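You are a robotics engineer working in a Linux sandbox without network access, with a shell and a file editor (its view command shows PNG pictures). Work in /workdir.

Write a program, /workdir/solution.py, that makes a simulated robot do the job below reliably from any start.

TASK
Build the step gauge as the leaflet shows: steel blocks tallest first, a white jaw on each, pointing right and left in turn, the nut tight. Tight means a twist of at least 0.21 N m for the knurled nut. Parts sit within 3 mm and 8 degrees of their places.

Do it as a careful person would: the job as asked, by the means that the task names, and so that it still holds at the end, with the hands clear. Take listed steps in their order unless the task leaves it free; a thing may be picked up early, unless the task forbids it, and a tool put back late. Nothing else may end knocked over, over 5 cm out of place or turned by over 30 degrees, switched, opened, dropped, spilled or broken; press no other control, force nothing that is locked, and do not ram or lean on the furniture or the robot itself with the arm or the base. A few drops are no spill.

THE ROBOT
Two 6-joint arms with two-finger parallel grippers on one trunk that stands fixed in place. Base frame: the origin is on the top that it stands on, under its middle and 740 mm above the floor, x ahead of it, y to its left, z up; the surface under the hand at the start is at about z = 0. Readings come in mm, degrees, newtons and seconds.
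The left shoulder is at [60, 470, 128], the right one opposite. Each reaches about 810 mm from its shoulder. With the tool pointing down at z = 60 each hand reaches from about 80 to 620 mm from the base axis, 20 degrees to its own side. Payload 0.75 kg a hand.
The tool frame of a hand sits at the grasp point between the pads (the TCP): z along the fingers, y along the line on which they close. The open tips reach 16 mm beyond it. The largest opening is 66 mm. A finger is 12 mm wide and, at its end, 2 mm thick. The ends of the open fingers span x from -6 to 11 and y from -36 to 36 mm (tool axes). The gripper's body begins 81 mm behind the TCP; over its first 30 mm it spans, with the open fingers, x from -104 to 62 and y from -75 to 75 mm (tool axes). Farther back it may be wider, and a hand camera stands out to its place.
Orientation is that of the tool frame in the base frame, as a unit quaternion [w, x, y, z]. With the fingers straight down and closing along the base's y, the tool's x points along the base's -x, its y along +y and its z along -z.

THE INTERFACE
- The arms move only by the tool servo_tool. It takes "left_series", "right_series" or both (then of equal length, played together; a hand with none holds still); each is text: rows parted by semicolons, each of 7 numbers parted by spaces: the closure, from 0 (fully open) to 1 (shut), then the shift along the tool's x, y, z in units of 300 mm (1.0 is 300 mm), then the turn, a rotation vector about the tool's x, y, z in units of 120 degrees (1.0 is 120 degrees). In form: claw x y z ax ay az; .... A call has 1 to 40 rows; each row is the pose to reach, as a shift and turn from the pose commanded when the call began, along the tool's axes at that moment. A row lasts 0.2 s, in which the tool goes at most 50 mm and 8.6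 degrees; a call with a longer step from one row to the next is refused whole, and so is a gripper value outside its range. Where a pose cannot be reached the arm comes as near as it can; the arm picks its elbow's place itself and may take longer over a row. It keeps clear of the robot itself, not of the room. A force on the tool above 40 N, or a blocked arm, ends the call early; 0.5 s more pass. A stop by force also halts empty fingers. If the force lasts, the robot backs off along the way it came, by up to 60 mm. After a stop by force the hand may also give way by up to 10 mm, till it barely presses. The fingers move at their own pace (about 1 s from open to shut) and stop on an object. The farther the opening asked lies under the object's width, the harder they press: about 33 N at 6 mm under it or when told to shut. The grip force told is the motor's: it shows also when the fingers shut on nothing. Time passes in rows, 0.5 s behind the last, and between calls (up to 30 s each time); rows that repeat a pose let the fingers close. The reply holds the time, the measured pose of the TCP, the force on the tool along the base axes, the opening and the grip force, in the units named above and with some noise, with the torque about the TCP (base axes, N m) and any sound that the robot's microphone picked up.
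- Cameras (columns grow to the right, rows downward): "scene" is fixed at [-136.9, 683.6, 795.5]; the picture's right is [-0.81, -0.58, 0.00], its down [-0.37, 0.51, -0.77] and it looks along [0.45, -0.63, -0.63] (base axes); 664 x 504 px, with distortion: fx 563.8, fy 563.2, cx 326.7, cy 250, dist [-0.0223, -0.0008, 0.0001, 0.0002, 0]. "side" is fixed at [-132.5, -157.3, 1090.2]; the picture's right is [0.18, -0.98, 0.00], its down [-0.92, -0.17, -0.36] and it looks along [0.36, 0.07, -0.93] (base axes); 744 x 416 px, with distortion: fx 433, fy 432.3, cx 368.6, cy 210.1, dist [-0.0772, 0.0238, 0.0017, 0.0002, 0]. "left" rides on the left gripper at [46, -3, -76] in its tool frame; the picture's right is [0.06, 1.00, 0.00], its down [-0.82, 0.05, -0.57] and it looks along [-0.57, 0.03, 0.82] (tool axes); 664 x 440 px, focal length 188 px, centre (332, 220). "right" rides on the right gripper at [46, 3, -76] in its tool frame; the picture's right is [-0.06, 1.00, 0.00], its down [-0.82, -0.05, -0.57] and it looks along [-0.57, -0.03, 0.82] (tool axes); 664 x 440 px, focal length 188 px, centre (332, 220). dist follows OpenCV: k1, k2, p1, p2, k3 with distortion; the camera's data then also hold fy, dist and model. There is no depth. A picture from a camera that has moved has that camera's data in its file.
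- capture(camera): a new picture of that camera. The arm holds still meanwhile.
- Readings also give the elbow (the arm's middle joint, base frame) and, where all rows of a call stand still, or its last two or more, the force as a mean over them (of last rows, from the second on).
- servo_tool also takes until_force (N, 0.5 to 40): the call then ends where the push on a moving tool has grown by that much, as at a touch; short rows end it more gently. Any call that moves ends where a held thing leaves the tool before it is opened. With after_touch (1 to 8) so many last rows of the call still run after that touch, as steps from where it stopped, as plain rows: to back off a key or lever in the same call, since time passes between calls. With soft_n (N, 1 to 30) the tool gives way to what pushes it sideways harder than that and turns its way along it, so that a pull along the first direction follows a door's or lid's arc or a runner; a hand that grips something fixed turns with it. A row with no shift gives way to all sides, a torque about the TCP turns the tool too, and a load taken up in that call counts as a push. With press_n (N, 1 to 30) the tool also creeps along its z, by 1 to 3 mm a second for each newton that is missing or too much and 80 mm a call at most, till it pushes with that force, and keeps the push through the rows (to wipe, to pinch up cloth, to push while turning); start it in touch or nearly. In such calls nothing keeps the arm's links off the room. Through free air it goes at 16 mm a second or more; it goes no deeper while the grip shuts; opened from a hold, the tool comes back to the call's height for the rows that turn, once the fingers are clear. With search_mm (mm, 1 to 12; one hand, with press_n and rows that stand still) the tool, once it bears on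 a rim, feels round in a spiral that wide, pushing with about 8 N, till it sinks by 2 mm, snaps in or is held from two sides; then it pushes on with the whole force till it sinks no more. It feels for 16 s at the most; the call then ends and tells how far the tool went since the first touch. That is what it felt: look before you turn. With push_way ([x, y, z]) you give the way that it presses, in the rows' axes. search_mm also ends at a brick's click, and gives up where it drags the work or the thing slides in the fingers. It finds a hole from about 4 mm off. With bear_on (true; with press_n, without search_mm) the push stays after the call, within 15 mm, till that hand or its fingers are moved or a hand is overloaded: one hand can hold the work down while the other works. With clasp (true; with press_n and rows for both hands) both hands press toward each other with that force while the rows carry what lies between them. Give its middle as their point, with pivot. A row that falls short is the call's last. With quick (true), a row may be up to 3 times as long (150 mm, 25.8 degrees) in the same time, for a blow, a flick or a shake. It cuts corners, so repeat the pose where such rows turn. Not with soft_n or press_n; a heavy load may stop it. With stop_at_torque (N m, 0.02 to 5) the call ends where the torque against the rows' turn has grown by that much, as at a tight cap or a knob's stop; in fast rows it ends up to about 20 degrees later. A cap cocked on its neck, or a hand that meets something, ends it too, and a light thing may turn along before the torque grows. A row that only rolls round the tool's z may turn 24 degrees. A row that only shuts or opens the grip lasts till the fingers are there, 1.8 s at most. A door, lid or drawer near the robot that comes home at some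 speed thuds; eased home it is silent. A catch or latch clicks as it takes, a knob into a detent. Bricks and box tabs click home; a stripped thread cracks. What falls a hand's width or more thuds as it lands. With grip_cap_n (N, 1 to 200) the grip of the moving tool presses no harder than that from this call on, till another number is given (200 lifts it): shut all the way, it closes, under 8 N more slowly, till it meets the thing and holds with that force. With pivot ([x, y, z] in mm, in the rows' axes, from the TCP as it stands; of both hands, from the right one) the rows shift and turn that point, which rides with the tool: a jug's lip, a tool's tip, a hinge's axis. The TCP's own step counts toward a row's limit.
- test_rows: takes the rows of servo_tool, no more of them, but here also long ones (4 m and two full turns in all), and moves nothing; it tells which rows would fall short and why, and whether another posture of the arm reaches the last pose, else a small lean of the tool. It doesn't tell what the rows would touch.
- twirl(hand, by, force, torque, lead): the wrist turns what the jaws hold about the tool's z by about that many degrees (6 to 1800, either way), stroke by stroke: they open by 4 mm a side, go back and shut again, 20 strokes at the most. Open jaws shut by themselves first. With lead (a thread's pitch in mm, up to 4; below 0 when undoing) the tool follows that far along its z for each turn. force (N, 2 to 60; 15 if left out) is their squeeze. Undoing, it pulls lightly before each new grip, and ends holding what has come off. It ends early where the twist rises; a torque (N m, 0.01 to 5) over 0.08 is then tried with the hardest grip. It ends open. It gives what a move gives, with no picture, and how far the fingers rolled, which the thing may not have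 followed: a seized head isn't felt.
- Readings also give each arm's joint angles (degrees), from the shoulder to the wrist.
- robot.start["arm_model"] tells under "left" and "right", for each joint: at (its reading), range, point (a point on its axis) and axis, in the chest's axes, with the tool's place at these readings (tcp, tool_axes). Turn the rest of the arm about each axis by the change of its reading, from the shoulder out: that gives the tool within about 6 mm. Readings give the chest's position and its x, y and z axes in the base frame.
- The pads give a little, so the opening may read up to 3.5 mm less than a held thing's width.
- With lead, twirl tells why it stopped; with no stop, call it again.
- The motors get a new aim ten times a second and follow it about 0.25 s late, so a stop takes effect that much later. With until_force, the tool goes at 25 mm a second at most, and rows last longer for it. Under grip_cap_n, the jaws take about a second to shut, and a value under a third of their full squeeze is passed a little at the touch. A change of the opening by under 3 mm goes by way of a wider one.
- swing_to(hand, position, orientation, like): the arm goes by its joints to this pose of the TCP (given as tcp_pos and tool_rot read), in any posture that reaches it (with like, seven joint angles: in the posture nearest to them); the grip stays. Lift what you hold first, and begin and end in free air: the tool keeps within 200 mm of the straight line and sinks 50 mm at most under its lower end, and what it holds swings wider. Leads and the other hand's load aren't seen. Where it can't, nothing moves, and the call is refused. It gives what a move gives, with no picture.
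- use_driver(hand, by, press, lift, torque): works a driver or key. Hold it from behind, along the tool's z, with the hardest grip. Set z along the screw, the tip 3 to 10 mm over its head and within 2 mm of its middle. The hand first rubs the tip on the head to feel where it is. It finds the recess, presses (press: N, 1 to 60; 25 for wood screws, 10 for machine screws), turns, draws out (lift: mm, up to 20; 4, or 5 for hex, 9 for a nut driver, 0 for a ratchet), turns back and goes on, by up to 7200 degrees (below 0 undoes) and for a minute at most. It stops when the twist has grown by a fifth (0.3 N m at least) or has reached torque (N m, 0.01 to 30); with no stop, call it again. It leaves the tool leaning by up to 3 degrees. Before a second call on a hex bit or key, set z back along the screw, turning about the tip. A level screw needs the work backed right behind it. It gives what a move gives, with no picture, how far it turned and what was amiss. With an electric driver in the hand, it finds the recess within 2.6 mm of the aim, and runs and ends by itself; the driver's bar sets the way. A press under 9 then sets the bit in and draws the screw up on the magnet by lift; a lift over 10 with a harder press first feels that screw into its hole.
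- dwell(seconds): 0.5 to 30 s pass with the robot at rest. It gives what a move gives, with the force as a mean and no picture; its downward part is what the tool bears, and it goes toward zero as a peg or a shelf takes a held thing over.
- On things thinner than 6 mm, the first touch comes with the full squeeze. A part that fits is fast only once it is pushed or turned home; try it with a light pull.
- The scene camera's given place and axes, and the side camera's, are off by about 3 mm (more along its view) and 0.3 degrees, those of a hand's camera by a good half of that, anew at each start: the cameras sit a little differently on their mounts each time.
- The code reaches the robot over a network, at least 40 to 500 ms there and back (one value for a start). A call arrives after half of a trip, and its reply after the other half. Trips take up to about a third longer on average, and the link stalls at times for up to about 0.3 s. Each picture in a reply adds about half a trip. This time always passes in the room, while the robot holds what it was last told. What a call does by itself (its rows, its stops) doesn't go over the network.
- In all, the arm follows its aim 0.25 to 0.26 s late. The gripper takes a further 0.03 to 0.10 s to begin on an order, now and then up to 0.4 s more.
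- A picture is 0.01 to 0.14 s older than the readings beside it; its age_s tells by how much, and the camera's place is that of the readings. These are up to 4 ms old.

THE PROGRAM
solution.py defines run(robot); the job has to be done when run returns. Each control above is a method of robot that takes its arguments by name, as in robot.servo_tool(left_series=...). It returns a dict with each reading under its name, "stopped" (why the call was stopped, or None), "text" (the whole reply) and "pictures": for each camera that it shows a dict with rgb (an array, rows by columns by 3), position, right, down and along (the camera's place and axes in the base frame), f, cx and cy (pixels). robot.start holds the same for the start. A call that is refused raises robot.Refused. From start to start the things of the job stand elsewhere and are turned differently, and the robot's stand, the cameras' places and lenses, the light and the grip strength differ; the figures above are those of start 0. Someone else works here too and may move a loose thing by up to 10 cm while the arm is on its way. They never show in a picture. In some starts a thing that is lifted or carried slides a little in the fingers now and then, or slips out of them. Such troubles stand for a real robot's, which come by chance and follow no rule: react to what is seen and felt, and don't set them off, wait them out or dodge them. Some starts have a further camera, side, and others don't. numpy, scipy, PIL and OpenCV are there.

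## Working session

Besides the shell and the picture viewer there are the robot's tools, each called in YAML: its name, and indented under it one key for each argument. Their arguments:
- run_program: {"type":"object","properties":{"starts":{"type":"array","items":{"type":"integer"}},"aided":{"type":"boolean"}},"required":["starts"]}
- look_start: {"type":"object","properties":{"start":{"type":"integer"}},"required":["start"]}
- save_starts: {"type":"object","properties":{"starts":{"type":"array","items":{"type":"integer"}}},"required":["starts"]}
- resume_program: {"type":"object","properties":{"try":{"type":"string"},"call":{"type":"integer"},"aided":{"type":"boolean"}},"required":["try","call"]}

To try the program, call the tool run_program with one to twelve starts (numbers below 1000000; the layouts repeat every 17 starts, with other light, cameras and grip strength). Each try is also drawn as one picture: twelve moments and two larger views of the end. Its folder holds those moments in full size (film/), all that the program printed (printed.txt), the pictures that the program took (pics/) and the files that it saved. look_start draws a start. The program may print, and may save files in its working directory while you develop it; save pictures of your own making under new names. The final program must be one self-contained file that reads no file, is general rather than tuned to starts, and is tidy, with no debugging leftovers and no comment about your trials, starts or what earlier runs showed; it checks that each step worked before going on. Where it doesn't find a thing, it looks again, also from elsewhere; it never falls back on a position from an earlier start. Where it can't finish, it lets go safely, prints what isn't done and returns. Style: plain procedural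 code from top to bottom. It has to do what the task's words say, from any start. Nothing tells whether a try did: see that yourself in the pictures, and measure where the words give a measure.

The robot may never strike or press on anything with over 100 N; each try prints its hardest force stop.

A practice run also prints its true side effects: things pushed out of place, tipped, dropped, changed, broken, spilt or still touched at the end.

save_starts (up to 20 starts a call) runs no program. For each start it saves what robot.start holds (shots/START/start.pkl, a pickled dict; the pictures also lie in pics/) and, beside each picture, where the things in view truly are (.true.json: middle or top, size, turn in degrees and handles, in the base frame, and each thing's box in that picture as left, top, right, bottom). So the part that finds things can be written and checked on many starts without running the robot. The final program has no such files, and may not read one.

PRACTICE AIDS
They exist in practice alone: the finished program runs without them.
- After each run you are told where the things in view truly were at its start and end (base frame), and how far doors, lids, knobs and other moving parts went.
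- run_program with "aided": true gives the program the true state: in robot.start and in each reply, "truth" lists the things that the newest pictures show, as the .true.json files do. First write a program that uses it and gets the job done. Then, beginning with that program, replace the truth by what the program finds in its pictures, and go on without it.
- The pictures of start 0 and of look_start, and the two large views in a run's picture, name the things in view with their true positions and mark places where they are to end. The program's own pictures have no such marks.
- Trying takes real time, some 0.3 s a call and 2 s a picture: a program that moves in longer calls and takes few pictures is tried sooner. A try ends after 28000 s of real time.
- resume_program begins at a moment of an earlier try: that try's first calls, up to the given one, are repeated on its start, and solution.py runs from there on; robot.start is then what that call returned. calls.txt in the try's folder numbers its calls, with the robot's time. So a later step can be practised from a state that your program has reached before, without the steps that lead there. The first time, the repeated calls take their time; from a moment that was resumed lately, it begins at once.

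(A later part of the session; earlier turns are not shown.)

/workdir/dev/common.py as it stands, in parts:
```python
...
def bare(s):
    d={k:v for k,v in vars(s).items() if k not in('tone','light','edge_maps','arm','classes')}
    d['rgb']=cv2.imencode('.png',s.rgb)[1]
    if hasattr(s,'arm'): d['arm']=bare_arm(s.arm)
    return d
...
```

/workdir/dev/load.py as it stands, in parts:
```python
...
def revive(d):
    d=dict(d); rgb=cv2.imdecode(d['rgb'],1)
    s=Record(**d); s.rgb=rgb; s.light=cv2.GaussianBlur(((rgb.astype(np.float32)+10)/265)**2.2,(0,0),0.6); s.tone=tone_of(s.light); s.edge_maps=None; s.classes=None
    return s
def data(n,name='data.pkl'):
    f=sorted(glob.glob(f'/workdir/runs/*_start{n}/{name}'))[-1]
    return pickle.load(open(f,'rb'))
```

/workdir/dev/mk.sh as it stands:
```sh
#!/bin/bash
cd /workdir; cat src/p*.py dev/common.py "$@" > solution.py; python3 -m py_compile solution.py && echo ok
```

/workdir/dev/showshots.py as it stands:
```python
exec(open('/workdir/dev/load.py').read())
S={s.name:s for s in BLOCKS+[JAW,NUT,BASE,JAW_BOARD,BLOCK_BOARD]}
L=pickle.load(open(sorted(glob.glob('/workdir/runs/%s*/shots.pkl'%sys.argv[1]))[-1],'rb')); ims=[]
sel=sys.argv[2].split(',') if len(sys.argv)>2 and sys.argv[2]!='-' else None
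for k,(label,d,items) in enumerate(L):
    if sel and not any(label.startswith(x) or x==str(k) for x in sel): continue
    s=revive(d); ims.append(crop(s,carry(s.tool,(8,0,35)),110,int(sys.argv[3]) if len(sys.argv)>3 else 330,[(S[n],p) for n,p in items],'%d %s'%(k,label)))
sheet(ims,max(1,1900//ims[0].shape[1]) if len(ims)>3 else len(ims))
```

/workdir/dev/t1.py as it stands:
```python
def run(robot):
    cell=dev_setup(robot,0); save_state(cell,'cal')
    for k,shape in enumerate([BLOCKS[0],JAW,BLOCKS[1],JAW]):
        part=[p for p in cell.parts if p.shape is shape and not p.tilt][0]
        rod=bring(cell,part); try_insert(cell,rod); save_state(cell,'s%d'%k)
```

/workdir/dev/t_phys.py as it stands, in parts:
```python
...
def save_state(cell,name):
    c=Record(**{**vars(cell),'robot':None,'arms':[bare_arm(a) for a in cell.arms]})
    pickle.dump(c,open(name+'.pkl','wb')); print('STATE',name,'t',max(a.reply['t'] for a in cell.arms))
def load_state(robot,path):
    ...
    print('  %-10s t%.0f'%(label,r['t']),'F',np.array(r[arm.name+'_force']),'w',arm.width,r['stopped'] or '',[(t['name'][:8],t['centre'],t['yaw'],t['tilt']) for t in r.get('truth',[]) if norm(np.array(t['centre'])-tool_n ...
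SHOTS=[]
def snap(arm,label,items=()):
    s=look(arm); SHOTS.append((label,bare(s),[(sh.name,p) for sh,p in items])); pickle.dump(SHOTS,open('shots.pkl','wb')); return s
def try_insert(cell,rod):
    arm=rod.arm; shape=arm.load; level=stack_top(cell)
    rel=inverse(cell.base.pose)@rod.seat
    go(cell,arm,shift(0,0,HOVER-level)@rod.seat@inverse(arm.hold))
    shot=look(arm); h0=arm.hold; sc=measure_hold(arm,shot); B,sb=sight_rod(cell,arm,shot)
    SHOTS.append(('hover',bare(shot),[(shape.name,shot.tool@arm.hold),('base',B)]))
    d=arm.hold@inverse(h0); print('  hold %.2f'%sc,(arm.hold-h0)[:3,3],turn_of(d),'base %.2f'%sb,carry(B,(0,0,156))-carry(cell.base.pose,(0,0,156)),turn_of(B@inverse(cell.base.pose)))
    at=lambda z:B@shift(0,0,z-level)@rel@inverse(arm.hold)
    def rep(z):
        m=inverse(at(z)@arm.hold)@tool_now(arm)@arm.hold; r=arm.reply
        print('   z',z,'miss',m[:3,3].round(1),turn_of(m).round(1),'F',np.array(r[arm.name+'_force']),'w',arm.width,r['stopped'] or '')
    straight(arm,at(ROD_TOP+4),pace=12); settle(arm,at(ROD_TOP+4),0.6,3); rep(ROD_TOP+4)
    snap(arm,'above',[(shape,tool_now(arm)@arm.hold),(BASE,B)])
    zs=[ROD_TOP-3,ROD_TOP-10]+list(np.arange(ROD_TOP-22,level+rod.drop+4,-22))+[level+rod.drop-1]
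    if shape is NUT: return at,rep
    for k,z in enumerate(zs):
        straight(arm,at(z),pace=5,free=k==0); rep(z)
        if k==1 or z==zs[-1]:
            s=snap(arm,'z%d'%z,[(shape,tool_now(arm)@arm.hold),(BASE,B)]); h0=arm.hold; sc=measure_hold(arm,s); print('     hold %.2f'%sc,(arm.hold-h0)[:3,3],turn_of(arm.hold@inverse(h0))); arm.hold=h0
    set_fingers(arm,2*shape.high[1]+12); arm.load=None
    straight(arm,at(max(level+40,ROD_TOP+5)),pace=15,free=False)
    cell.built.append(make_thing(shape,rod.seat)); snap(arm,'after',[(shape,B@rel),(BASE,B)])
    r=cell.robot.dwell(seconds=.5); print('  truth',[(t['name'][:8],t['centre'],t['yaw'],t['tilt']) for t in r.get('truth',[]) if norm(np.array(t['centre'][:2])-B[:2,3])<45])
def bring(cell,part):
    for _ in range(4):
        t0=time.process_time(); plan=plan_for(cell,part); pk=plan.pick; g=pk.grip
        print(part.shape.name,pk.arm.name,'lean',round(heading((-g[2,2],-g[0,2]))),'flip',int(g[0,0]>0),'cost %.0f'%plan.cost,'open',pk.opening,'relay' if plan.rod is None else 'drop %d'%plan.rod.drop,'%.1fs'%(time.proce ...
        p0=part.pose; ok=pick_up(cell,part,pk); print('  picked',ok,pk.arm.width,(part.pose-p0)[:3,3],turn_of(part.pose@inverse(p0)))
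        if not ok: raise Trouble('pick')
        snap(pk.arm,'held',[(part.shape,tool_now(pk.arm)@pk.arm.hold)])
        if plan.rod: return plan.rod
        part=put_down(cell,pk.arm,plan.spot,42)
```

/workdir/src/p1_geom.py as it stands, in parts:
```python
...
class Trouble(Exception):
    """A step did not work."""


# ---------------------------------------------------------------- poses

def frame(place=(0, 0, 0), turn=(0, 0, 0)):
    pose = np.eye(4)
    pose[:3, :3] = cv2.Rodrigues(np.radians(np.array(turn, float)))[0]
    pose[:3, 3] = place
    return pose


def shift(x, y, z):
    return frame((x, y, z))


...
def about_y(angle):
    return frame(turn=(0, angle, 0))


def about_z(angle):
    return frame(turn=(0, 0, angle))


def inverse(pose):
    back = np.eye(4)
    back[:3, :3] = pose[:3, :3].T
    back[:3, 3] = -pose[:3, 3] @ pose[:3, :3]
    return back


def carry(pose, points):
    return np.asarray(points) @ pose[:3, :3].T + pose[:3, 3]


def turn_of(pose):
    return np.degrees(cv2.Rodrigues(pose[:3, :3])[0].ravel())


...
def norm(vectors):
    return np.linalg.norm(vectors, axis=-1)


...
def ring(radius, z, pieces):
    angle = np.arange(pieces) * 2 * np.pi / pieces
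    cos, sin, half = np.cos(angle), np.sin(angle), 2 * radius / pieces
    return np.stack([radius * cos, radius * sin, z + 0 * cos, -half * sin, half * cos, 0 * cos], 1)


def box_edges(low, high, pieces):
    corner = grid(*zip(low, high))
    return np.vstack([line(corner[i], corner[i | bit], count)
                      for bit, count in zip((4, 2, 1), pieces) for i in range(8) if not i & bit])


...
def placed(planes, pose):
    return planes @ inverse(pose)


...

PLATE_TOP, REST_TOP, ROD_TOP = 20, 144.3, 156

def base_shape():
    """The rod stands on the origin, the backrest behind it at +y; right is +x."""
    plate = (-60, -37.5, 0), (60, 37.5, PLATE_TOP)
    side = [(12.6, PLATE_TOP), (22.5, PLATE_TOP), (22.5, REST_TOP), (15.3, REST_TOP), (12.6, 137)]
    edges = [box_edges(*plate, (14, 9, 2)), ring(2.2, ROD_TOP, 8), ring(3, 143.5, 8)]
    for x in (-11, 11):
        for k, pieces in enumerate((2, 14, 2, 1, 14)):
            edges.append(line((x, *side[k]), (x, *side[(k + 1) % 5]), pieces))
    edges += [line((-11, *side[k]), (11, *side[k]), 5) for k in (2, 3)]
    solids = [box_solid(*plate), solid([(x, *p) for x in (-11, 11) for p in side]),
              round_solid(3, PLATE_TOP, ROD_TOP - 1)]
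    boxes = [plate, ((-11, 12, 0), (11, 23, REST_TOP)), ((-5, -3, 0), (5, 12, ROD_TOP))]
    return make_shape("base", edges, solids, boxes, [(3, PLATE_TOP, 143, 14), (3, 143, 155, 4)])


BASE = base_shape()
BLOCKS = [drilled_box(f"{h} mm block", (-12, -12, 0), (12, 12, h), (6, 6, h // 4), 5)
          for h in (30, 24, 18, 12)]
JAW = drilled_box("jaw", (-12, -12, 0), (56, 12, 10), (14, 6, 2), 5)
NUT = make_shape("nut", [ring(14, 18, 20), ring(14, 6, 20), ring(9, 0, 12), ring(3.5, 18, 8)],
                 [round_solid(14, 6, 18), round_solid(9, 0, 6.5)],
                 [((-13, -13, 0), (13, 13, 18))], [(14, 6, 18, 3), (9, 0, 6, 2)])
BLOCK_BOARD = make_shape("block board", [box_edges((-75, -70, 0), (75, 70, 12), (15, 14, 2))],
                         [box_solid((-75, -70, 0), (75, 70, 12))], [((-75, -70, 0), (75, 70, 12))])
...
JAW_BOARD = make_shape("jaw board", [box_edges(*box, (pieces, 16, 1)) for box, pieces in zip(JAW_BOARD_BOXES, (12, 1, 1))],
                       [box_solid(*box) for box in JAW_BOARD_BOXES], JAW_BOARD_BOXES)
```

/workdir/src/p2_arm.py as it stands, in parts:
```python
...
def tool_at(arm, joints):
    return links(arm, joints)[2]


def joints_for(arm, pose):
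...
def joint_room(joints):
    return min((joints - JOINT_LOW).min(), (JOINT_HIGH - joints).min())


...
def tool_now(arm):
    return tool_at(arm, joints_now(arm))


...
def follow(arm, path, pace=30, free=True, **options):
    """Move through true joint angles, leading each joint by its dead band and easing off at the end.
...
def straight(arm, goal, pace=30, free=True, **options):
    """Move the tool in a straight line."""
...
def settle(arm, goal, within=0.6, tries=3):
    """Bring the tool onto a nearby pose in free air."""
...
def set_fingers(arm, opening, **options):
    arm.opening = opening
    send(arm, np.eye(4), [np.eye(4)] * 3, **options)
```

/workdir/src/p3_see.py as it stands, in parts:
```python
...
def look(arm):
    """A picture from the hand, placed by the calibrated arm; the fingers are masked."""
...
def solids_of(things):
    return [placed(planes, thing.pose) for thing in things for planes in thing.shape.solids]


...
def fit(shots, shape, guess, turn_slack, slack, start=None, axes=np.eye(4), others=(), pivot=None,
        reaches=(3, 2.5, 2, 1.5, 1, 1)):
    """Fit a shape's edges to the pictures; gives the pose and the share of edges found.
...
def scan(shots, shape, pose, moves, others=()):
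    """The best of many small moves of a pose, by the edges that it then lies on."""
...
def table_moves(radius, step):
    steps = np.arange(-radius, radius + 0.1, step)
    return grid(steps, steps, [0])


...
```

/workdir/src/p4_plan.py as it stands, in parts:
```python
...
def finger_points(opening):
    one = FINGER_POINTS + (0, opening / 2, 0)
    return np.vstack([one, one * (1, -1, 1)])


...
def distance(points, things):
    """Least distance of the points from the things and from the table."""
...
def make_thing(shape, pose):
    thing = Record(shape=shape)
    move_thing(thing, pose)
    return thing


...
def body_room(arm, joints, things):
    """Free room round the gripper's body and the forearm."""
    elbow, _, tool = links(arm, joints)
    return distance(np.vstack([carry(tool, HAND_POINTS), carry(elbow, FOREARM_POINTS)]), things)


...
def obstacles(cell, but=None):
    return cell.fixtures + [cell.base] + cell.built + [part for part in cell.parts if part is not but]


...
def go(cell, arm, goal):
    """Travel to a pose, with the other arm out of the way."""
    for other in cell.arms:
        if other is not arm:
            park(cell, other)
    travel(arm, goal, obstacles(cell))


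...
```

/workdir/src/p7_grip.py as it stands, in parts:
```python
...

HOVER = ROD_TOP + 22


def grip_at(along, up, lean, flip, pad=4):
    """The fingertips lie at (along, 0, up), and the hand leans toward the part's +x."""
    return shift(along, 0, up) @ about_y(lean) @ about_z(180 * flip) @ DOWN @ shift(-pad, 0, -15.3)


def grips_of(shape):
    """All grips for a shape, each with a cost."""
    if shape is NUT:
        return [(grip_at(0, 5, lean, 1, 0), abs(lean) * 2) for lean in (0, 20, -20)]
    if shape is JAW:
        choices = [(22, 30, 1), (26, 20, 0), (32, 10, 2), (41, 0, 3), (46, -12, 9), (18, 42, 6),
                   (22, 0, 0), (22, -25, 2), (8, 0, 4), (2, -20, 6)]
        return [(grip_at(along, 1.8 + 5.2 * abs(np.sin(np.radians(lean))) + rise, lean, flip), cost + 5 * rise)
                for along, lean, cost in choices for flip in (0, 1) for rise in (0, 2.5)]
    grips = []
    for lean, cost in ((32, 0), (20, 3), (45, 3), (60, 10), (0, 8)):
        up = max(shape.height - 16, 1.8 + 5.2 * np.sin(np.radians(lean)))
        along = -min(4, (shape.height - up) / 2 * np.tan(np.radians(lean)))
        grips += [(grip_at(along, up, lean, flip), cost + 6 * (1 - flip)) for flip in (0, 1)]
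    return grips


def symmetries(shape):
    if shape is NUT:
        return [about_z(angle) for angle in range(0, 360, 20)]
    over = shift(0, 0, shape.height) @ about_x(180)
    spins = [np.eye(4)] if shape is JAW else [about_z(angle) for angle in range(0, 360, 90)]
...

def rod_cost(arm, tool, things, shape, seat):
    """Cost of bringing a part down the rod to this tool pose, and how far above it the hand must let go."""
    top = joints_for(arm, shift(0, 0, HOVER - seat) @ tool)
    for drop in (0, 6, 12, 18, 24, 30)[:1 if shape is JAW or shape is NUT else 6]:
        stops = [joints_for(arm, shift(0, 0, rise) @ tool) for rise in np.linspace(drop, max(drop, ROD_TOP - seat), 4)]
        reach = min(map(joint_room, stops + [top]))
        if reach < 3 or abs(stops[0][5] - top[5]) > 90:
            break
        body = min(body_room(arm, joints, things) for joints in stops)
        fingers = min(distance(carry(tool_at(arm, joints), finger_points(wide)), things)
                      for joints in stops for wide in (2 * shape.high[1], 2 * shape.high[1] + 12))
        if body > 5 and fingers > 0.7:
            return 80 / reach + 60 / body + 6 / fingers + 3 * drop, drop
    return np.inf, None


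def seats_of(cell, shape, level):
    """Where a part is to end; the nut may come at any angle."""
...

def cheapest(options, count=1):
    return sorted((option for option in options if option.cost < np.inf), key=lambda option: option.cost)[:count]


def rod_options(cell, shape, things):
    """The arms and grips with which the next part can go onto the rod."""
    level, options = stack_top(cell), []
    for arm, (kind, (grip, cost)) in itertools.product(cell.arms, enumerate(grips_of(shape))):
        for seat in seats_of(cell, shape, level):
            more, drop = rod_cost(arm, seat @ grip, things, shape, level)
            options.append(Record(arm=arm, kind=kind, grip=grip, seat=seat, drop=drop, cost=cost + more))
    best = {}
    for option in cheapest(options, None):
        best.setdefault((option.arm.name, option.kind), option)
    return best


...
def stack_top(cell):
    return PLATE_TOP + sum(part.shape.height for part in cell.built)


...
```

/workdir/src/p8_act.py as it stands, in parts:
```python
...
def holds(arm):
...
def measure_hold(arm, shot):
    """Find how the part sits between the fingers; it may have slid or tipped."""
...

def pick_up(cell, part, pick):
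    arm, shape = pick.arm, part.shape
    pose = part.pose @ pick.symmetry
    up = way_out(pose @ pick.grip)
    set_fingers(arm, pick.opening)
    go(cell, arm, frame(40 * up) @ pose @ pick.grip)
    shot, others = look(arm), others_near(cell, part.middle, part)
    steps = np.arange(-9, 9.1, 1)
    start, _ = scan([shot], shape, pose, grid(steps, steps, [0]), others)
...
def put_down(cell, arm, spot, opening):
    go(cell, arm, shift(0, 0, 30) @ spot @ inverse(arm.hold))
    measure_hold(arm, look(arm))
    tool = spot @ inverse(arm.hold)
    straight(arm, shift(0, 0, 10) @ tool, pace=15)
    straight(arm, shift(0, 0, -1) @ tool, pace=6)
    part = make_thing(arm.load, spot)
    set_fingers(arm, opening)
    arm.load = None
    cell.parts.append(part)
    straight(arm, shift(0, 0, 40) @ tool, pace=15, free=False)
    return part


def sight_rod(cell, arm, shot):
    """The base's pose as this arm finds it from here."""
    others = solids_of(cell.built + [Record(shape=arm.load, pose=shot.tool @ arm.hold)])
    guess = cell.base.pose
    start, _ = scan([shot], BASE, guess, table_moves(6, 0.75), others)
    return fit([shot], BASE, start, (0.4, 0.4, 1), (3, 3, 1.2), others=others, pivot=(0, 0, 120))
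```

View /workdir/dev/v.png

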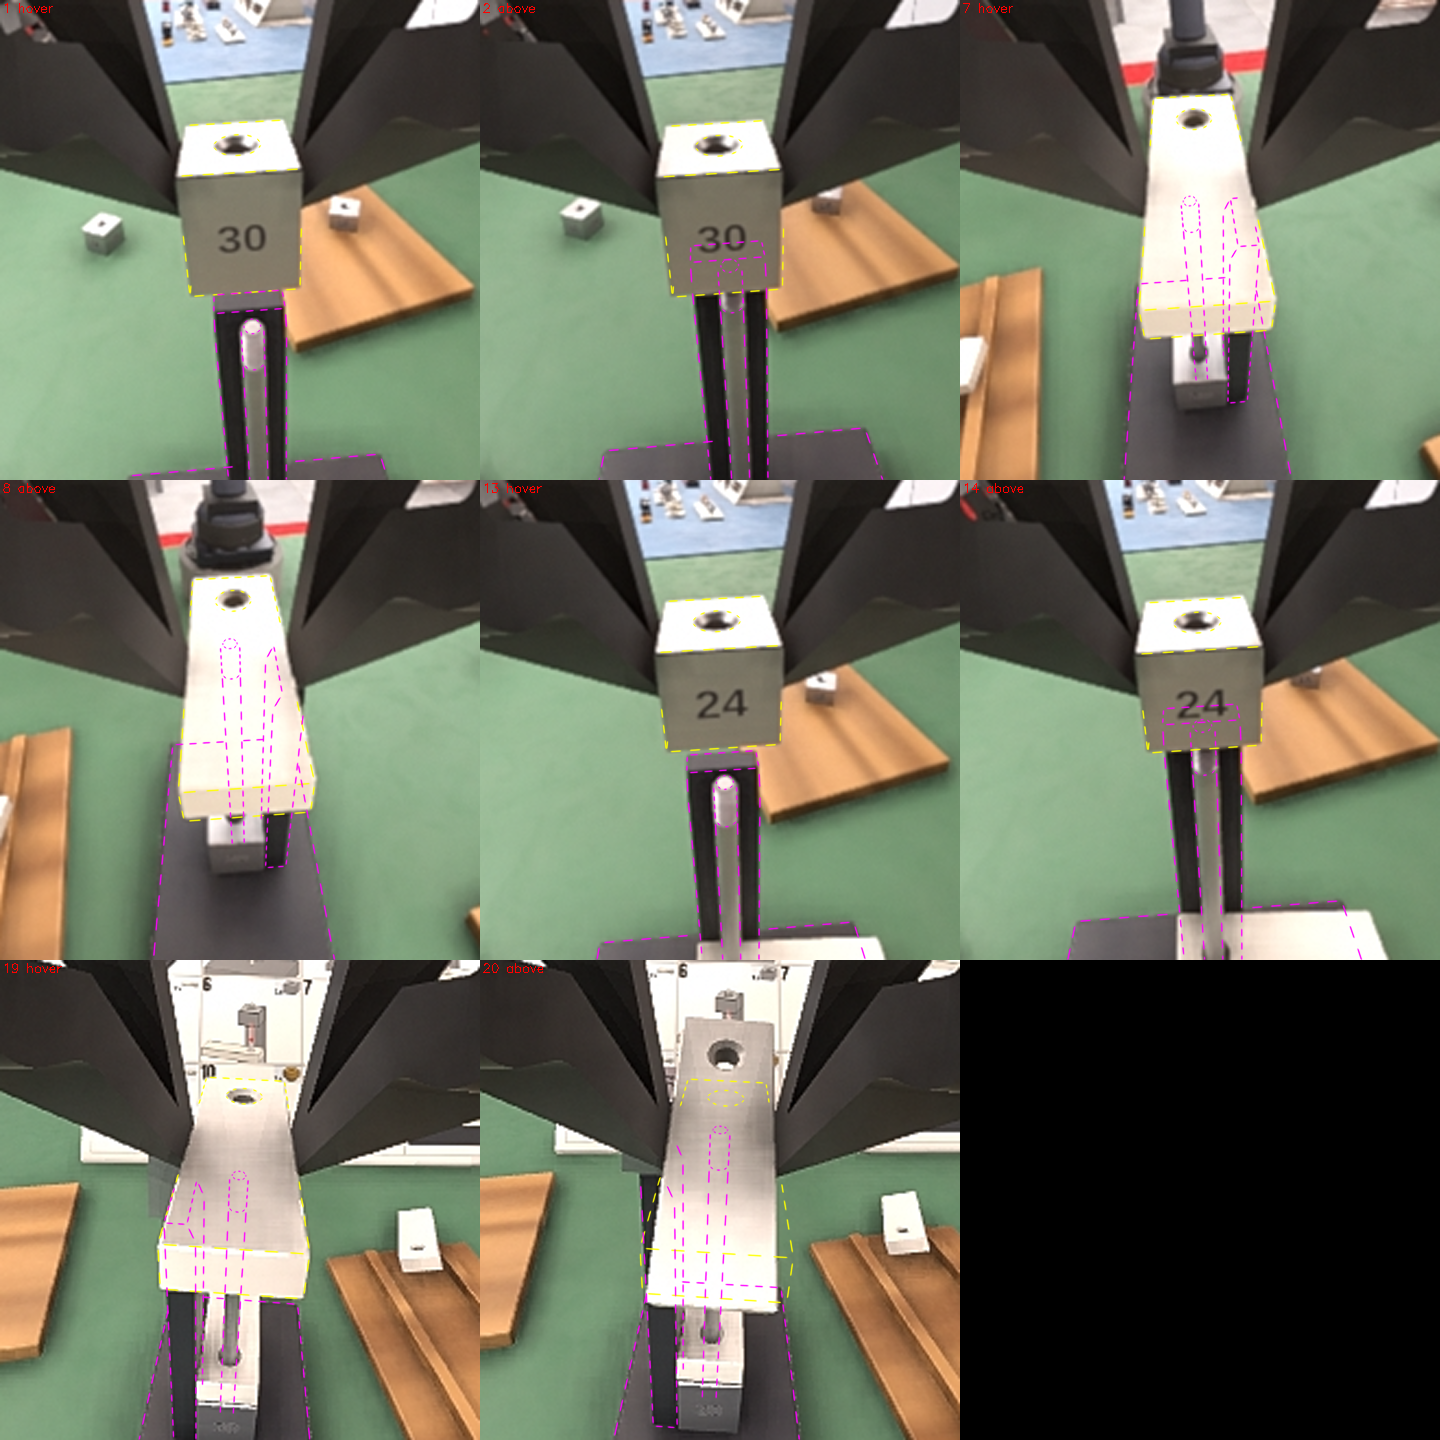

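```bash
cd /workdir; export OMP_NUM_THREADS=1; cat > dev/h1.py <<'E'
exec(open('/workdir/dev/load.py').read())
for n in (0,4,18,19,20,22,23,24,28):
    D=data(n); S=[]
    for d in D['cal']:
        s=revive(d); P=D['base']
        for _ in range(3): P,sc=fit([s],BASE,P,3,6)
        if sc<.72: continue
        s.blind=[placed(p,D['base']@inverse(P)) for p in s.blind]; s.pose=D['base']@inverse(P)@s.pose; S.append(s)
    out=[]
    for t in D['truth']:
        if t['tilt']==0 and t['name'] in('ceramic jaw','block board','jaw board') and norm(np.array(t['centre'])-D['base'][:3,3])<230:
            sh={'ceramic jaw':JAW,'block board':BLOCK_BOARD,'jaw board':JAW_BOARD}[t['name']]
            G=frame(t['centre'],(0,0,t['yaw']))@frame(-sh.middle); P=G
            for _ in range(3): P,sc=fit(S,sh,P,(.3,.3,2),4,others=solids_of([Record(shape=BASE,pose=D['base'])]))
            out.append('%s %.1f(%.2f)'%(sh.name,(P-G)[2,3],sc))
    print(n,len(S),out)
L=pickle.load(open('/workdir/runs/011_start0/shots.pkl','rb'))
for k,(label,d,items) in enumerate(L):
    if label in('after','hover') and k in (5,6,7,12,13):
        s=revive(d); B=dict(items)['base']
        for _ in range(3): B,sc=fit([s],BASE,B,3,6,others=solids_of([Record(shape=BLOCKS[0],pose=B@shift(0,0,21))]))
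        P=B@shift(0,0,21)
        for _ in range(3): P,sb=fit([s],BLOCKS[0],P,(.2,.2,1),(.2,.2,3))
        print(k,label,sc,sb,(inverse(B)@P)[:3,3])
E
python3 dev/h1.py
```

```text
0 10 ['jaw -2.1(0.80)', 'jaw board -0.3(0.71)', 'block board 0.1(0.77)']
4 8 ['jaw -1.4(0.90)']
18 8 ['jaw -0.6(0.80)', 'jaw -0.6(0.83)', 'jaw -2.0(0.74)']
19 10 ['jaw board -2.8(0.74)']
20 7 []
22 9 ['jaw -0.4(0.84)']
23 9 ['block board -1.8(0.81)', 'jaw -2.1(0.89)']
24 9 ['block board -0.4(0.83)', 'jaw -1.2(0.74)', 'jaw -0.4(0.83)']
28 9 ['jaw -2.9(0.87)']
5 after 0.8549230523371448 0.805407215817234 [ 0.32 -0.13 21.33]
7 hover 0.3890158441602493 0.7679331963196522 [ 0.07  0.11 21.28]
13 hover 0.7931190574071038 0.4736432185286049 [-0.2  -0.08 21.78]
```

```bash
cd /workdir; python3 - <<'E'
import pickle,numpy as np
np.set_printoptions(precision=1,suppress=True,linewidth=170)
for k,(d,a0,a,b,c,e,dh,F,v) in enumerate(pickle.load(open('runs/013_start0/blk.pkl','rb'))):
    print(k,'aim',d,'above',a,'down',b,'drift',(b-a)[:2],'later',e,'vis',v,'tip %.1f'%dh,'Fz',F[2])
E
```

```text
0 aim [0.1 2.7] above [  0.2   2.5 159.4] down [ -2.8   2.4 156.3] drift [-2.9 -0. ] later [ -2.3   1.7 156.5] vis [  2.    1.2 155.9] tip 1.7 Fz 4.5
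1 aim [-2.1  2.7] above [ -2.3   2.2 158.5] down [ -3.    2.4 156.1] drift [-0.7  0.2] later [ -2.3   1.7 156.2] vis [  2.    1.4 156.5] tip 0.7 Fz 5.4
2 aim [-1.1 -0.5] above [ -1.5  -0.7 159.1] down [ -2.7  -0.7 155.5] drift [-1.2  0. ] later [ -1.8  -1.2 155.7] vis [ -1.4   0.4 156.1] tip 0.5 Fz 5.0
3 aim [ 2.  -0.5] above [  1.6   0.5 157.9] down [  0.5  -0.1 153.2] drift [-1.1 -0.6] later [  0.8  -0.7 153.2] vis [ -0.1  -1.4 153.3] tip 0.3 Fz -2.0
4 aim [ 0.3 -2.8] above [ -1.   -3.4 159.6] down [ -0.8  -2.5 156.4] drift [0.1 0.9] later [ -0.5  -3.1 156.8] vis [ -3.1   0.2 156.8] tip 0.2 Fz 6.5
5 aim [1.5 0.2] above [  0.3   1.2 158.8] down [  0.9   0.5 151. ] drift [ 0.6 -0.8] later [  1.4   0.1 151.2] vis [  0.1  -1.9 150.8] tip -0.2 Fz -2.9
6 aim [-1.   1.7] above [ -1.4   1.4 158.8] down [ -1.7   0.8 155.1] drift [-0.2 -0.6] later [ -0.9   0.  155.3] vis [  0.1   0.9 154.8] tip 1.6 Fz 3.1
7 aim [-1.2 -0.3] above [ -1.3  -1.3 158.6] down [ -1.8   0.3 155.6] drift [-0.5  1.6] later [ -1.5  -0.2 155.8] vis [ -0.2   1.1 155.9] tip -0.1 Fz 1.8
8 aim [-2.2 -0.6] above [ -2.4   0.2 158.5] down [ -3.5   0.8 156. ] drift [-1.2  0.6] later [ -2.   -0.2 156.3] vis [  0.    2.4 156.2] tip 3.2 Fz 2.4
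9 aim [-1.8 -1.4] above [ -3.9  -0.8 161.9] down [ -2.7   0.3 155.3] drift [1.1 1.2] later [ -1.6  -0.3 155.6] vis [ -0.3   1.  155.3] tip 2.3 Fz 6.4
10 aim [ 1.5 -1.3] above [  1.7  -1.5 159. ] down [  0.9   0.4 152.7] drift [-0.8  2. ] later [  1.2  -0.3 152.8] vis [ -0.1  -2.  152.1] tip 0.0 Fz -0.4
11 aim [-0.1  2.9] above [  0.3   3.  158.4] down [ -1.7   2.5 155.8] drift [-2.  -0.6] later [ -0.9   1.9 155.8] vis [  2.    0.5 155.9] tip 0.5 Fz 3.8
12 aim [2.8 1.3] above [  4.2   3.  158. ] down [  1.2   3.5 156.4] drift [-3.   0.5] later [  1.6   3.  156.5] vis [  3.4  -1.6 156.5] tip 0.1 Fz 1.6
13 aim [ 0.2 -1.3] above [ -1.1  -1.3 160.4] down [  0.7   0.1 150.8] drift [1.8 1.4] later [  0.9  -0.6 150.8] vis [ -0.5  -1.6 151.2] tip -0.2 Fz -3.4
14 aim [-2.   2.8] above [ -2.1   2.5 159.1] down [ -4.5   4.  156.5] drift [-2.4  1.5] later [ -4.1   3.4 156.7] vis [  3.6   4.  156.6] tip -0.4 Fz 7.3
15 aim [ 0.1 -2.3] above [  0.2  -3.1 158.5] down [ -1.2  -2.7 156.1] drift [-1.4  0.4] later [ -1.   -3.4 156.3] vis [ -3.4   0.5 156.5] tip -0.0 Fz 2.0
16 aim [0.7 1.7] above [  1.3   1.4 157.5] down [ -1.7   1.3 154.8] drift [-3.  -0.1] later [ -0.9   0.9 154.9] vis [  0.8   0.1 155. ] tip 0.0 Fz 2.7
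17 aim [0.7 2.5] above [  2.2   2.2 156.1] down [ -0.5   2.  155.1] drift [-2.7 -0.2] later [ -0.2   1.4 155.1] vis [  1.3  -0.2 155.2] tip 0.2 Fz 1.4
18 aim [-2.8  0.2] above [ -2.8   0.2 158.7] down [ -4.    0.6 155.3] drift [-1.1  0.5] later [ -2.1  -0.1 155.5] vis [ -0.    2.1 155.8] tip 4.3 Fz 4.9
19 aim [-0.2 -2.6] above [ -0.1  -2.  158.2] down [  0.1  -0.7 154.7] drift [0.2 1.3] later [  0.2  -1.4 154.7] vis [ -1.1  -0.5 154.4] tip 0.2 Fz -0.7
20 aim [0.8 2.1] above [  2.    3.1 158.2] down [  0.8   2.4 152.3] drift [-1.2 -0.7] later [  0.7   1.7 151.8] vis [  2.   -1.2 152.3] tip 0.1 Fz -0.2
21 aim [ 0.6 -1.4] above [  1.   -2.1 158.9] down [ -1.   -0.2 151.1] drift [-2.   1.8] later [ -0.6  -0.7 151. ] vis [ -0.6   0.7 152.3] tip -0.0 Fz -0.6
22 aim [2.  0.1] above [  2.4  -0.3 158. ] down [  1.   -0.6 152.2] drift [-1.4 -0.4] later [  1.5  -1.1 152.3] vis [ -0.7  -1.1 152.8] tip -0.0 Fz -0.8
23 aim [0.1 1.5] above [  1.2   0.6 157.4] down [  0.    2.7 152.7] drift [-1.1  2.1] later [  0.4   2.3 152.7] vis [  2.6  -0.2 152.5] tip 0.1 Fz -1.3
24 aim [-2.1  1.9] above [ -2.4   1.9 159.3] down [ -1.9   0.1 150.7] drift [ 0.5 -1.7] later [ -1.3  -0.2 150.9] vis [ -0.1   2.  151.9] tip -0.0 Fz -0.3
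25 aim [1.1 1.7] above [  1.1   1.1 159.4] down [ -0.1   1.  152.5] drift [-1.2 -0.2] later [  0.1   1.5 153.1] vis [  1.5   0.3 153.2] tip 0.0 Fz -0.9
26 aim [-1.9  1.8] above [ -1.5   1.5 158.4] down [ -2.6   1.6 152.3] drift [-1.1  0. ] later [ -2.    1.1 152.3] vis [  1.1   2.  152.4] tip -0.0 Fz 0.0
27 aim [-1.9 -2.5] above [ -1.6  -3.4 158.5] down [ -2.9  -1.8 152.7] drift [-1.3  1.5] later [ -2.9  -2.4 153.2] vis [ -2.2   2.2 152.6] tip 0.0 Fz -0.8
28 aim [2.1 2.2] above [  3.    2.8 159.3] down [  2.4   3.1 152.4] drift [-0.7  0.3] later [  3.2   2.6 152.2] vis [  3.   -3.  151.6] tip 0.1 Fz 1.1
29 aim [ 2.3 -0.2] above [  2.2  -1.2 158.9] down [  0.2  -0.3 151.8] drift [-2.  1.] later [  0.6  -0.7 151.7] vis [ -0.7   0.  152.5] tip -0.0 Fz -1.5
```

```bash
cd /workdir; ls runs/013_start0/pics | grep png | wc -l; ls runs/013_start0/pics | grep png | head -8; ls runs/013_start0/pics | grep png | tail -3; python3 - <<'E'
import cv2,glob,numpy as np
F=sorted(glob.glob('/workdir/runs/013_start0/pics/*right.png'))[-60:]
ims=[]
for k in (0,5,7,14,16,19,20,26,27,28):
    im=cv2.imread(F[2*k+1])[::-1,::-1]; c=im[130:290,270:400]; c=cv2.resize(c,None,fx=2.6,fy=2.6,interpolation=cv2.INTER_CUBIC); cv2.putText(c,str(k),(4,16),0,.6,(0,0,255),2); ims.append(c)
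cv2.imwrite('/workdir/dev/v.png',np.vstack([np.hstack(ims[:5]),np.hstack(ims[5:])]))
E
```

```text
63
046_right.png
054_right.png
063_right.png
067_right.png
070_right.png
074_right.png
080_right.png
083_right.png
310_right.png
313_right.png
318_right.png
```

View /workdir/dev/v.png

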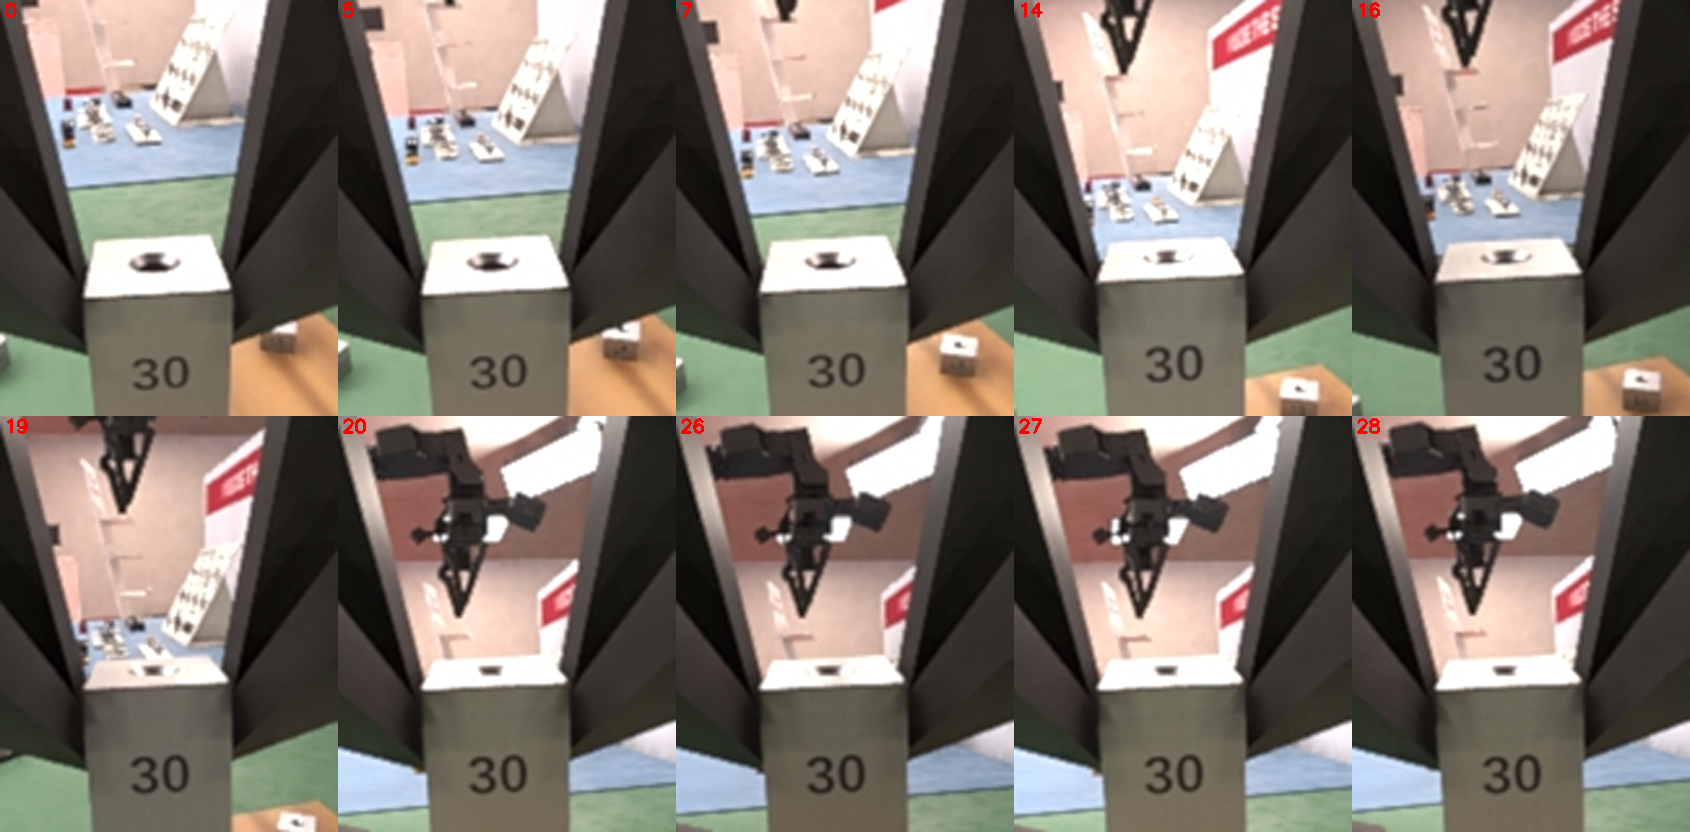

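```bash
cd /workdir; python3 - <<'E'
import re
def sub(f,a,b,n=1):
    s=open(f).read(); assert a in s,(f,a); open(f,'w').write(s.replace(a,b))
sub('src/p1_geom.py','PLATE_TOP, REST_TOP, ROD_TOP = 20, 144.3, 156','PLATE_TOP, STACK_FOOT, REST_TOP, ROD_TOP = 20, 22, 144.6, 156')
sub('src/p1_geom.py','edges = [box_edges(*plate, (14, 9, 2))','edges = [box_edges((-60, -37.5, 0.5), plate[1], (14, 9, 2))')
sub('src/p7_grip.py','HOVER = ROD_TOP + 22\n','LOWEST_HOVER = ROD_TOP + 8\n')
sub('src/p7_grip.py','''        up = max(shape.height - 16, 1.8 + 5.2 * np.sin(np.radians(lean)))
        along = -min(4, (shape.height - up) / 2 * np.tan(np.radians(lean)))
        grips += [(grip_at(along, up, lean, flip), cost + 6 * (1 - flip)) for flip in (0, 1)]
''','''        for rise in (0, 10)[:1 + (shape.height > 20)]:
            up = 2.3 + 5.2 * np.sin(np.radians(lean)) + rise
            along = -min(5, (shape.height - up) / 2 * np.tan(np.radians(lean)))
            grips += [(grip_at(along, up, lean, flip), cost + rise + 6 * (1 - flip)) for flip in (0, 1)]
''')
s=open('src/p7_grip.py').read()
a=s.index('def rod_cost'); b=s.index('def cheapest')
s=s[:a]+'''def rod_cost(arm, tool, things, shape, level):
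    """Cost of bringing a part down the rod to this tool pose, and how far above it the hand must let go."""
    top = joints_for(arm, shift(0, 0, LOWEST_HOVER - level) @ tool)
    if joint_room(top) < 3 or (shape is NUT and tool[2, 2] > -0.99):
        return np.inf, None
    for drop in range(0, 1 if shape is NUT else max(1, min(49, ROD_TOP - 25 - level)), 6):
        stops = [joints_for(arm, shift(0, 0, rise) @ tool) for rise in np.linspace(drop, max(drop, ROD_TOP - level), 4)]
        reach = min(map(joint_room, stops + [top]))
        if reach < 3 or abs(stops[0][5] - top[5]) > 90:
            continue
        body = min(body_room(arm, joints, things) for joints in stops)
        fingers = min(distance(carry(tool_at(arm, joints), finger_points(wide)), things)
                      for joints in stops for wide in (2 * shape.high[1], 2 * shape.high[1] + 12))
        if body > 5 and fingers > 0.7:
            return 80 / reach + 60 / body + 6 / fingers + 3 * drop + 1.5 * max(0, top[2] * -1 + 45), drop
    return np.inf, None


def spins_of(cell, shape):
    """How a part is to be turned on the rod; the nut may come at any angle."""
    if shape is NUT:
        return symmetries(NUT)
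    jaws = sum(part.shape is JAW for part in cell.built)
    return [about_z(180 * jaws if shape is JAW else -90)]


'''+s[b:]
s=s.replace('1.5 * max(0, top[2] * -1 + 45)','max(0, 45 - top[2])')
s=s.replace('''        for seat in seats_of(cell, shape, level):
            more, drop = rod_cost(arm, seat @ grip, things, shape, level)
            options.append(Record(arm=arm, kind=kind, grip=grip, seat=seat, drop=drop, cost=cost + more))
''','''        for spin in spins_of(cell, shape):
            more, drop = rod_cost(arm, cell.base.pose @ shift(0, 0, level) @ spin @ grip, things, shape, level)
            options.append(Record(arm=arm, kind=kind, grip=grip, spin=spin, drop=drop, cost=cost + more))
''')
s=s.replace('return PLATE_TOP + sum(part.shape.height for part in cell.built)','return STACK_FOOT + int(sum(part.shape.height for part in cell.built))')
open('src/p7_grip.py','w').write(s)
s=open('src/p8_act.py').read()
s=s[:s.index('def sight_rod')]+'''def sight_rod(cell, arm, shot):
    """The base's pose as this arm finds it from here."""
    others = solids_of(cell.built + [Record(shape=arm.load, pose=shot.tool @ arm.hold)])
    pose, score = scan([shot], BASE, cell.base.pose, table_moves(7, 0.75), others)
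    for _ in range(2):
        pose, score = fit([shot], BASE, pose, (0.5, 0.5, 1), (3, 3, 1.5), others=others, pivot=(0, 0, 120))
    return pose, score


def hole_place(arm, base):
    """Where the held part's lower mouth is, in the axes of the gauge's base."""
    return (inverse(base) @ tool_now(arm) @ arm.hold)[:3, 3]


def hover_over_rod(cell, arm, spin):
    """Hold the part over the rod and see how both lie; gives the base's pose."""
    hovers = [cell.base.pose @ shift(0, 0, z) @ spin @ inverse(arm.hold)
              for z in (ROD_TOP + 22, ROD_TOP + 15, LOWEST_HOVER)]
    hover = next((pose for pose in hovers if joint_room(joints_for(arm, pose)) > 10), hovers[-1])
    if norm(hover[:3, 3] - tool_now(arm)[:3, 3]) > 35:
        go(cell, arm, hover)
    else:
        straight(arm, hover, pace=12)
    shot = look(arm)
    check_hold(arm, shot)
    base, score = sight_rod(cell, arm, shot)
    log('   base %.2f'%score,carry(base,(0,0,156))-carry(cell.base.pose,(0,0,156)),turn_of(base@inverse(cell.base.pose))); keep('hover',shot,[(arm.load,shot.tool@arm.hold),(BASE,base)]) #DEV
    if score < 0.45:
        raise BaseLost("the base is not where it was")
    return base


def wiggle(arm, tool, radius):
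    """Press lightly toward a pose while circling round it."""
    circle = [shift(*point[:2], 0) @ tool for point in ring(radius, 0, 6)]
    follow(arm, [joints_for(arm, pose) for pose in circle + circle[:1] + [tool]], pace=1.6, free=False)


def find_tip(cell, arm, spin):
    """Feel for the rod's tip with the part's hole, round the place that the camera gives; gives the base's pose."""
    aims = [(0, 0), (0, 0), (2, 0), (-2, 0), (0, 2), (0, -2), (0, 0), *ring(3.5, 0, 6)[:, :2]]
    for aim in aims:
        base = hover_over_rod(cell, arm, spin)
        above, inside = (base @ spin @ shift(*aim, ROD_TOP + z) @ inverse(arm.hold) for z in (3, -5))
        if rod_cost(arm, inside, obstacles(cell), arm.load, ROD_TOP - 5)[1] is None:
            raise BadGrip(f"the {arm.load.name} has shifted too far in the fingers")
        straight(arm, above, pace=10)
        settle(arm, above, within=0.8, tries=2)
        a=carry(inverse(spin),hole_place(arm,base)) #DEV
        straight(arm, inside, pace=3)
        b=carry(inverse(spin),hole_place(arm,base)) #DEV
        if hole_place(arm, base)[2] > ROD_TOP - 3:
            wiggle(arm, inside, 1.8)
        log('   aim',np.array(aim),'above',a.round(1),'down',b.round(1),'wig',carry(inverse(spin),hole_place(arm,base)).round(1),arm.reply[arm.name+'_force']) #DEV
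        if arm.load is NUT:
            return base
        if hole_place(arm, base)[2] < ROD_TOP - 1.5:
            straight(arm, shift(0, 0, -7) @ tool_now(arm), pace=3, free=False)
            check_hold(arm, look(arm))
            place = hole_place(arm, base)
            log('   deeper',carry(inverse(spin),place).round(1),arm.reply[arm.name+'_force']) #DEV
            if place[2] < ROD_TOP - 4.5 and norm(place[:2]) < 5:
                return base
        straight(arm, shift(0, 0, ROD_TOP + 5 - hole_place(arm, base)[2]) @ tool_now(arm), pace=6, free=False)
    raise BadGrip(f"the {arm.load.name} does not go onto the rod")


def slide_down(arm, base, level):
    """Slide the part down the rod in steps, going along with where the rod guides it."""
    stalls = 0
    while stalls < 4:
        height = hole_place(arm, base)[2]
        if height < level + 2.5:
            check_hold(arm, look(arm))
            if hole_place(arm, base)[2] < level + 3:
                return True
            height = hole_place(arm, base)[2]
        step = min(height - level + 1.5 + 2 * stalls, 10 if stalls or height > ROD_TOP - 28 else 18)
        goal = frame(-step * base[:3, 2]) @ tool_now(arm)
        straight(arm, goal, pace=5, free=False)
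        log('    slide',hole_place(arm,base).round(1),'step %.1f'%step,arm.reply[arm.name+'_force']) #DEV
        if height - hole_place(arm, base)[2] < 0.25 * step:
            stalls += 1
            wiggle(arm, goal, 1.2)
    return hole_place(arm, base)[2] < level + 5


def put_on_rod(cell, arm, spin):
    shape, level = arm.load, stack_top(cell)
    seat = shift(0, 0, level) @ spin
    base = find_tip(cell, arm, spin)
    drop = rod_cost(arm, base @ seat @ inverse(arm.hold), obstacles(cell), shape, level)[1] or 0
    down = slide_down(arm, base, level + drop)
    rise = ROD_TOP + 5 - hole_place(arm, base)[2]
    log('   down',down,'drop',drop,hole_place(arm,base).round(1),level) #DEV
    set_fingers(arm, 2 * shape.high[1] + 12)
    arm.load = None
    cell.built.append(make_thing(shape, cell.base.pose @ seat))
    straight(arm, frame(rise * base[:3, 2]) @ tool_now(arm), pace=15, free=False)
'''
s=s.replace('''def pick_up(cell''','''def check_hold(arm, shot):
    h0=arm.hold #DEV
    if not holds(arm):
        name, arm.load = arm.load.name, None
        raise Trouble(f"the {name} has left the fingers")
    score = measure_hold(arm, shot)
    log('   hold %.2f'%score,(arm.hold-h0)[:3,3].round(1),'tip %.1f'%turn_of(arm.hold@inverse(h0))[1],'w',arm.width) #DEV
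    if score < 0.4:
        raise BadGrip(f"the {arm.load.name} sits badly in the fingers")


def pick_up(cell''')
s=s.replace("    measure_hold(arm, look(arm))\n    tool = spot","    check_hold(arm, look(arm))\n    tool = spot")
open('src/p8_act.py','w').write(s)
sub('src/p1_geom.py','''    """A step did not work."""
''','''    """A step did not work."""


class BadGrip(Trouble):
    """The part has to be set down and taken anew."""


class BaseLost(Trouble):
    """The base has to be looked for again."""
''')
s=open('dev/t_phys.py').read()
s=s[:s.index('def try_insert')]+s[s.index('def bring'):]
s=s.replace("SHOTS=[]\n","")
open('dev/t_phys.py','w').write(s)
open('dev/common.py','a').write('''SHOTS=[]
def log(*a): print(*a)
def keep(label,s,items=()):
    with open('shots.pkl','ab') as f: pickle.dump((label,bare(s),[(sh.name,p) for sh,p in items]),f)
''')
sub('dev/t_phys.py',"s=look(arm); SHOTS.append((label,bare(s),[(sh.name,p) for sh,p in items])); pickle.dump(SHOTS,open('shots.pkl','wb')); return s","s=look(arm); keep(label,s,items); return s")
sub('dev/t_phys.py',"        snap(pk.arm,'held',[(part.shape,tool_now(pk.arm)@pk.arm.hold)])\n","")
open('dev/load.py','a').write('''def log(*a): pass
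def keep(*a): pass
def kept(run):
    f=open(sorted(glob.glob('/workdir/runs/%s*/shots.pkl'%run))[-1],'rb'); L=[]
    while f.peek(1): L.append(pickle.load(f))
    return L
''')
sub('dev/showshots.py',"L=pickle.load(open(sorted(glob.glob('/workdir/runs/%s*/shots.pkl'%sys.argv[1]))[-1],'rb'))","L=kept(sys.argv[1])")
open('dev/t1.py','w').write('''def run(robot):
    cell=load_state(robot,'/workdir/runs/011_start0/cal.pkl')
    for k,shape in enumerate([BLOCKS[0],JAW,BLOCKS[1],JAW,BLOCKS[2],JAW,BLOCKS[3],JAW]):
        part=min([p for p in cell.parts if p.shape is shape],key=lambda p:p.tilt)
        if part.tilt: part.pose=part.pose@shift(*JAW.middle)@about_y(-29)@frame(-JAW.middle)
        rod=bring(cell,part); put_on_rod(cell,rod.arm,rod.spin)
        snap(rod.arm,'after',[(shape,cell.built[-1].pose)]); r=robot.dwell(seconds=.5)
        print('  truth',[(t['name'][:8],t['centre'],t['yaw'],t['tilt']) for t in r.get('truth',[]) if norm(np.array(t['centre'][:2])-cell.base.pose[:2,3])<45][-2:])
        save_state(cell,'s%d'%k)
''')
E
dev/mk.sh dev/t_phys.py dev/t1.py
```

```text
ok
```

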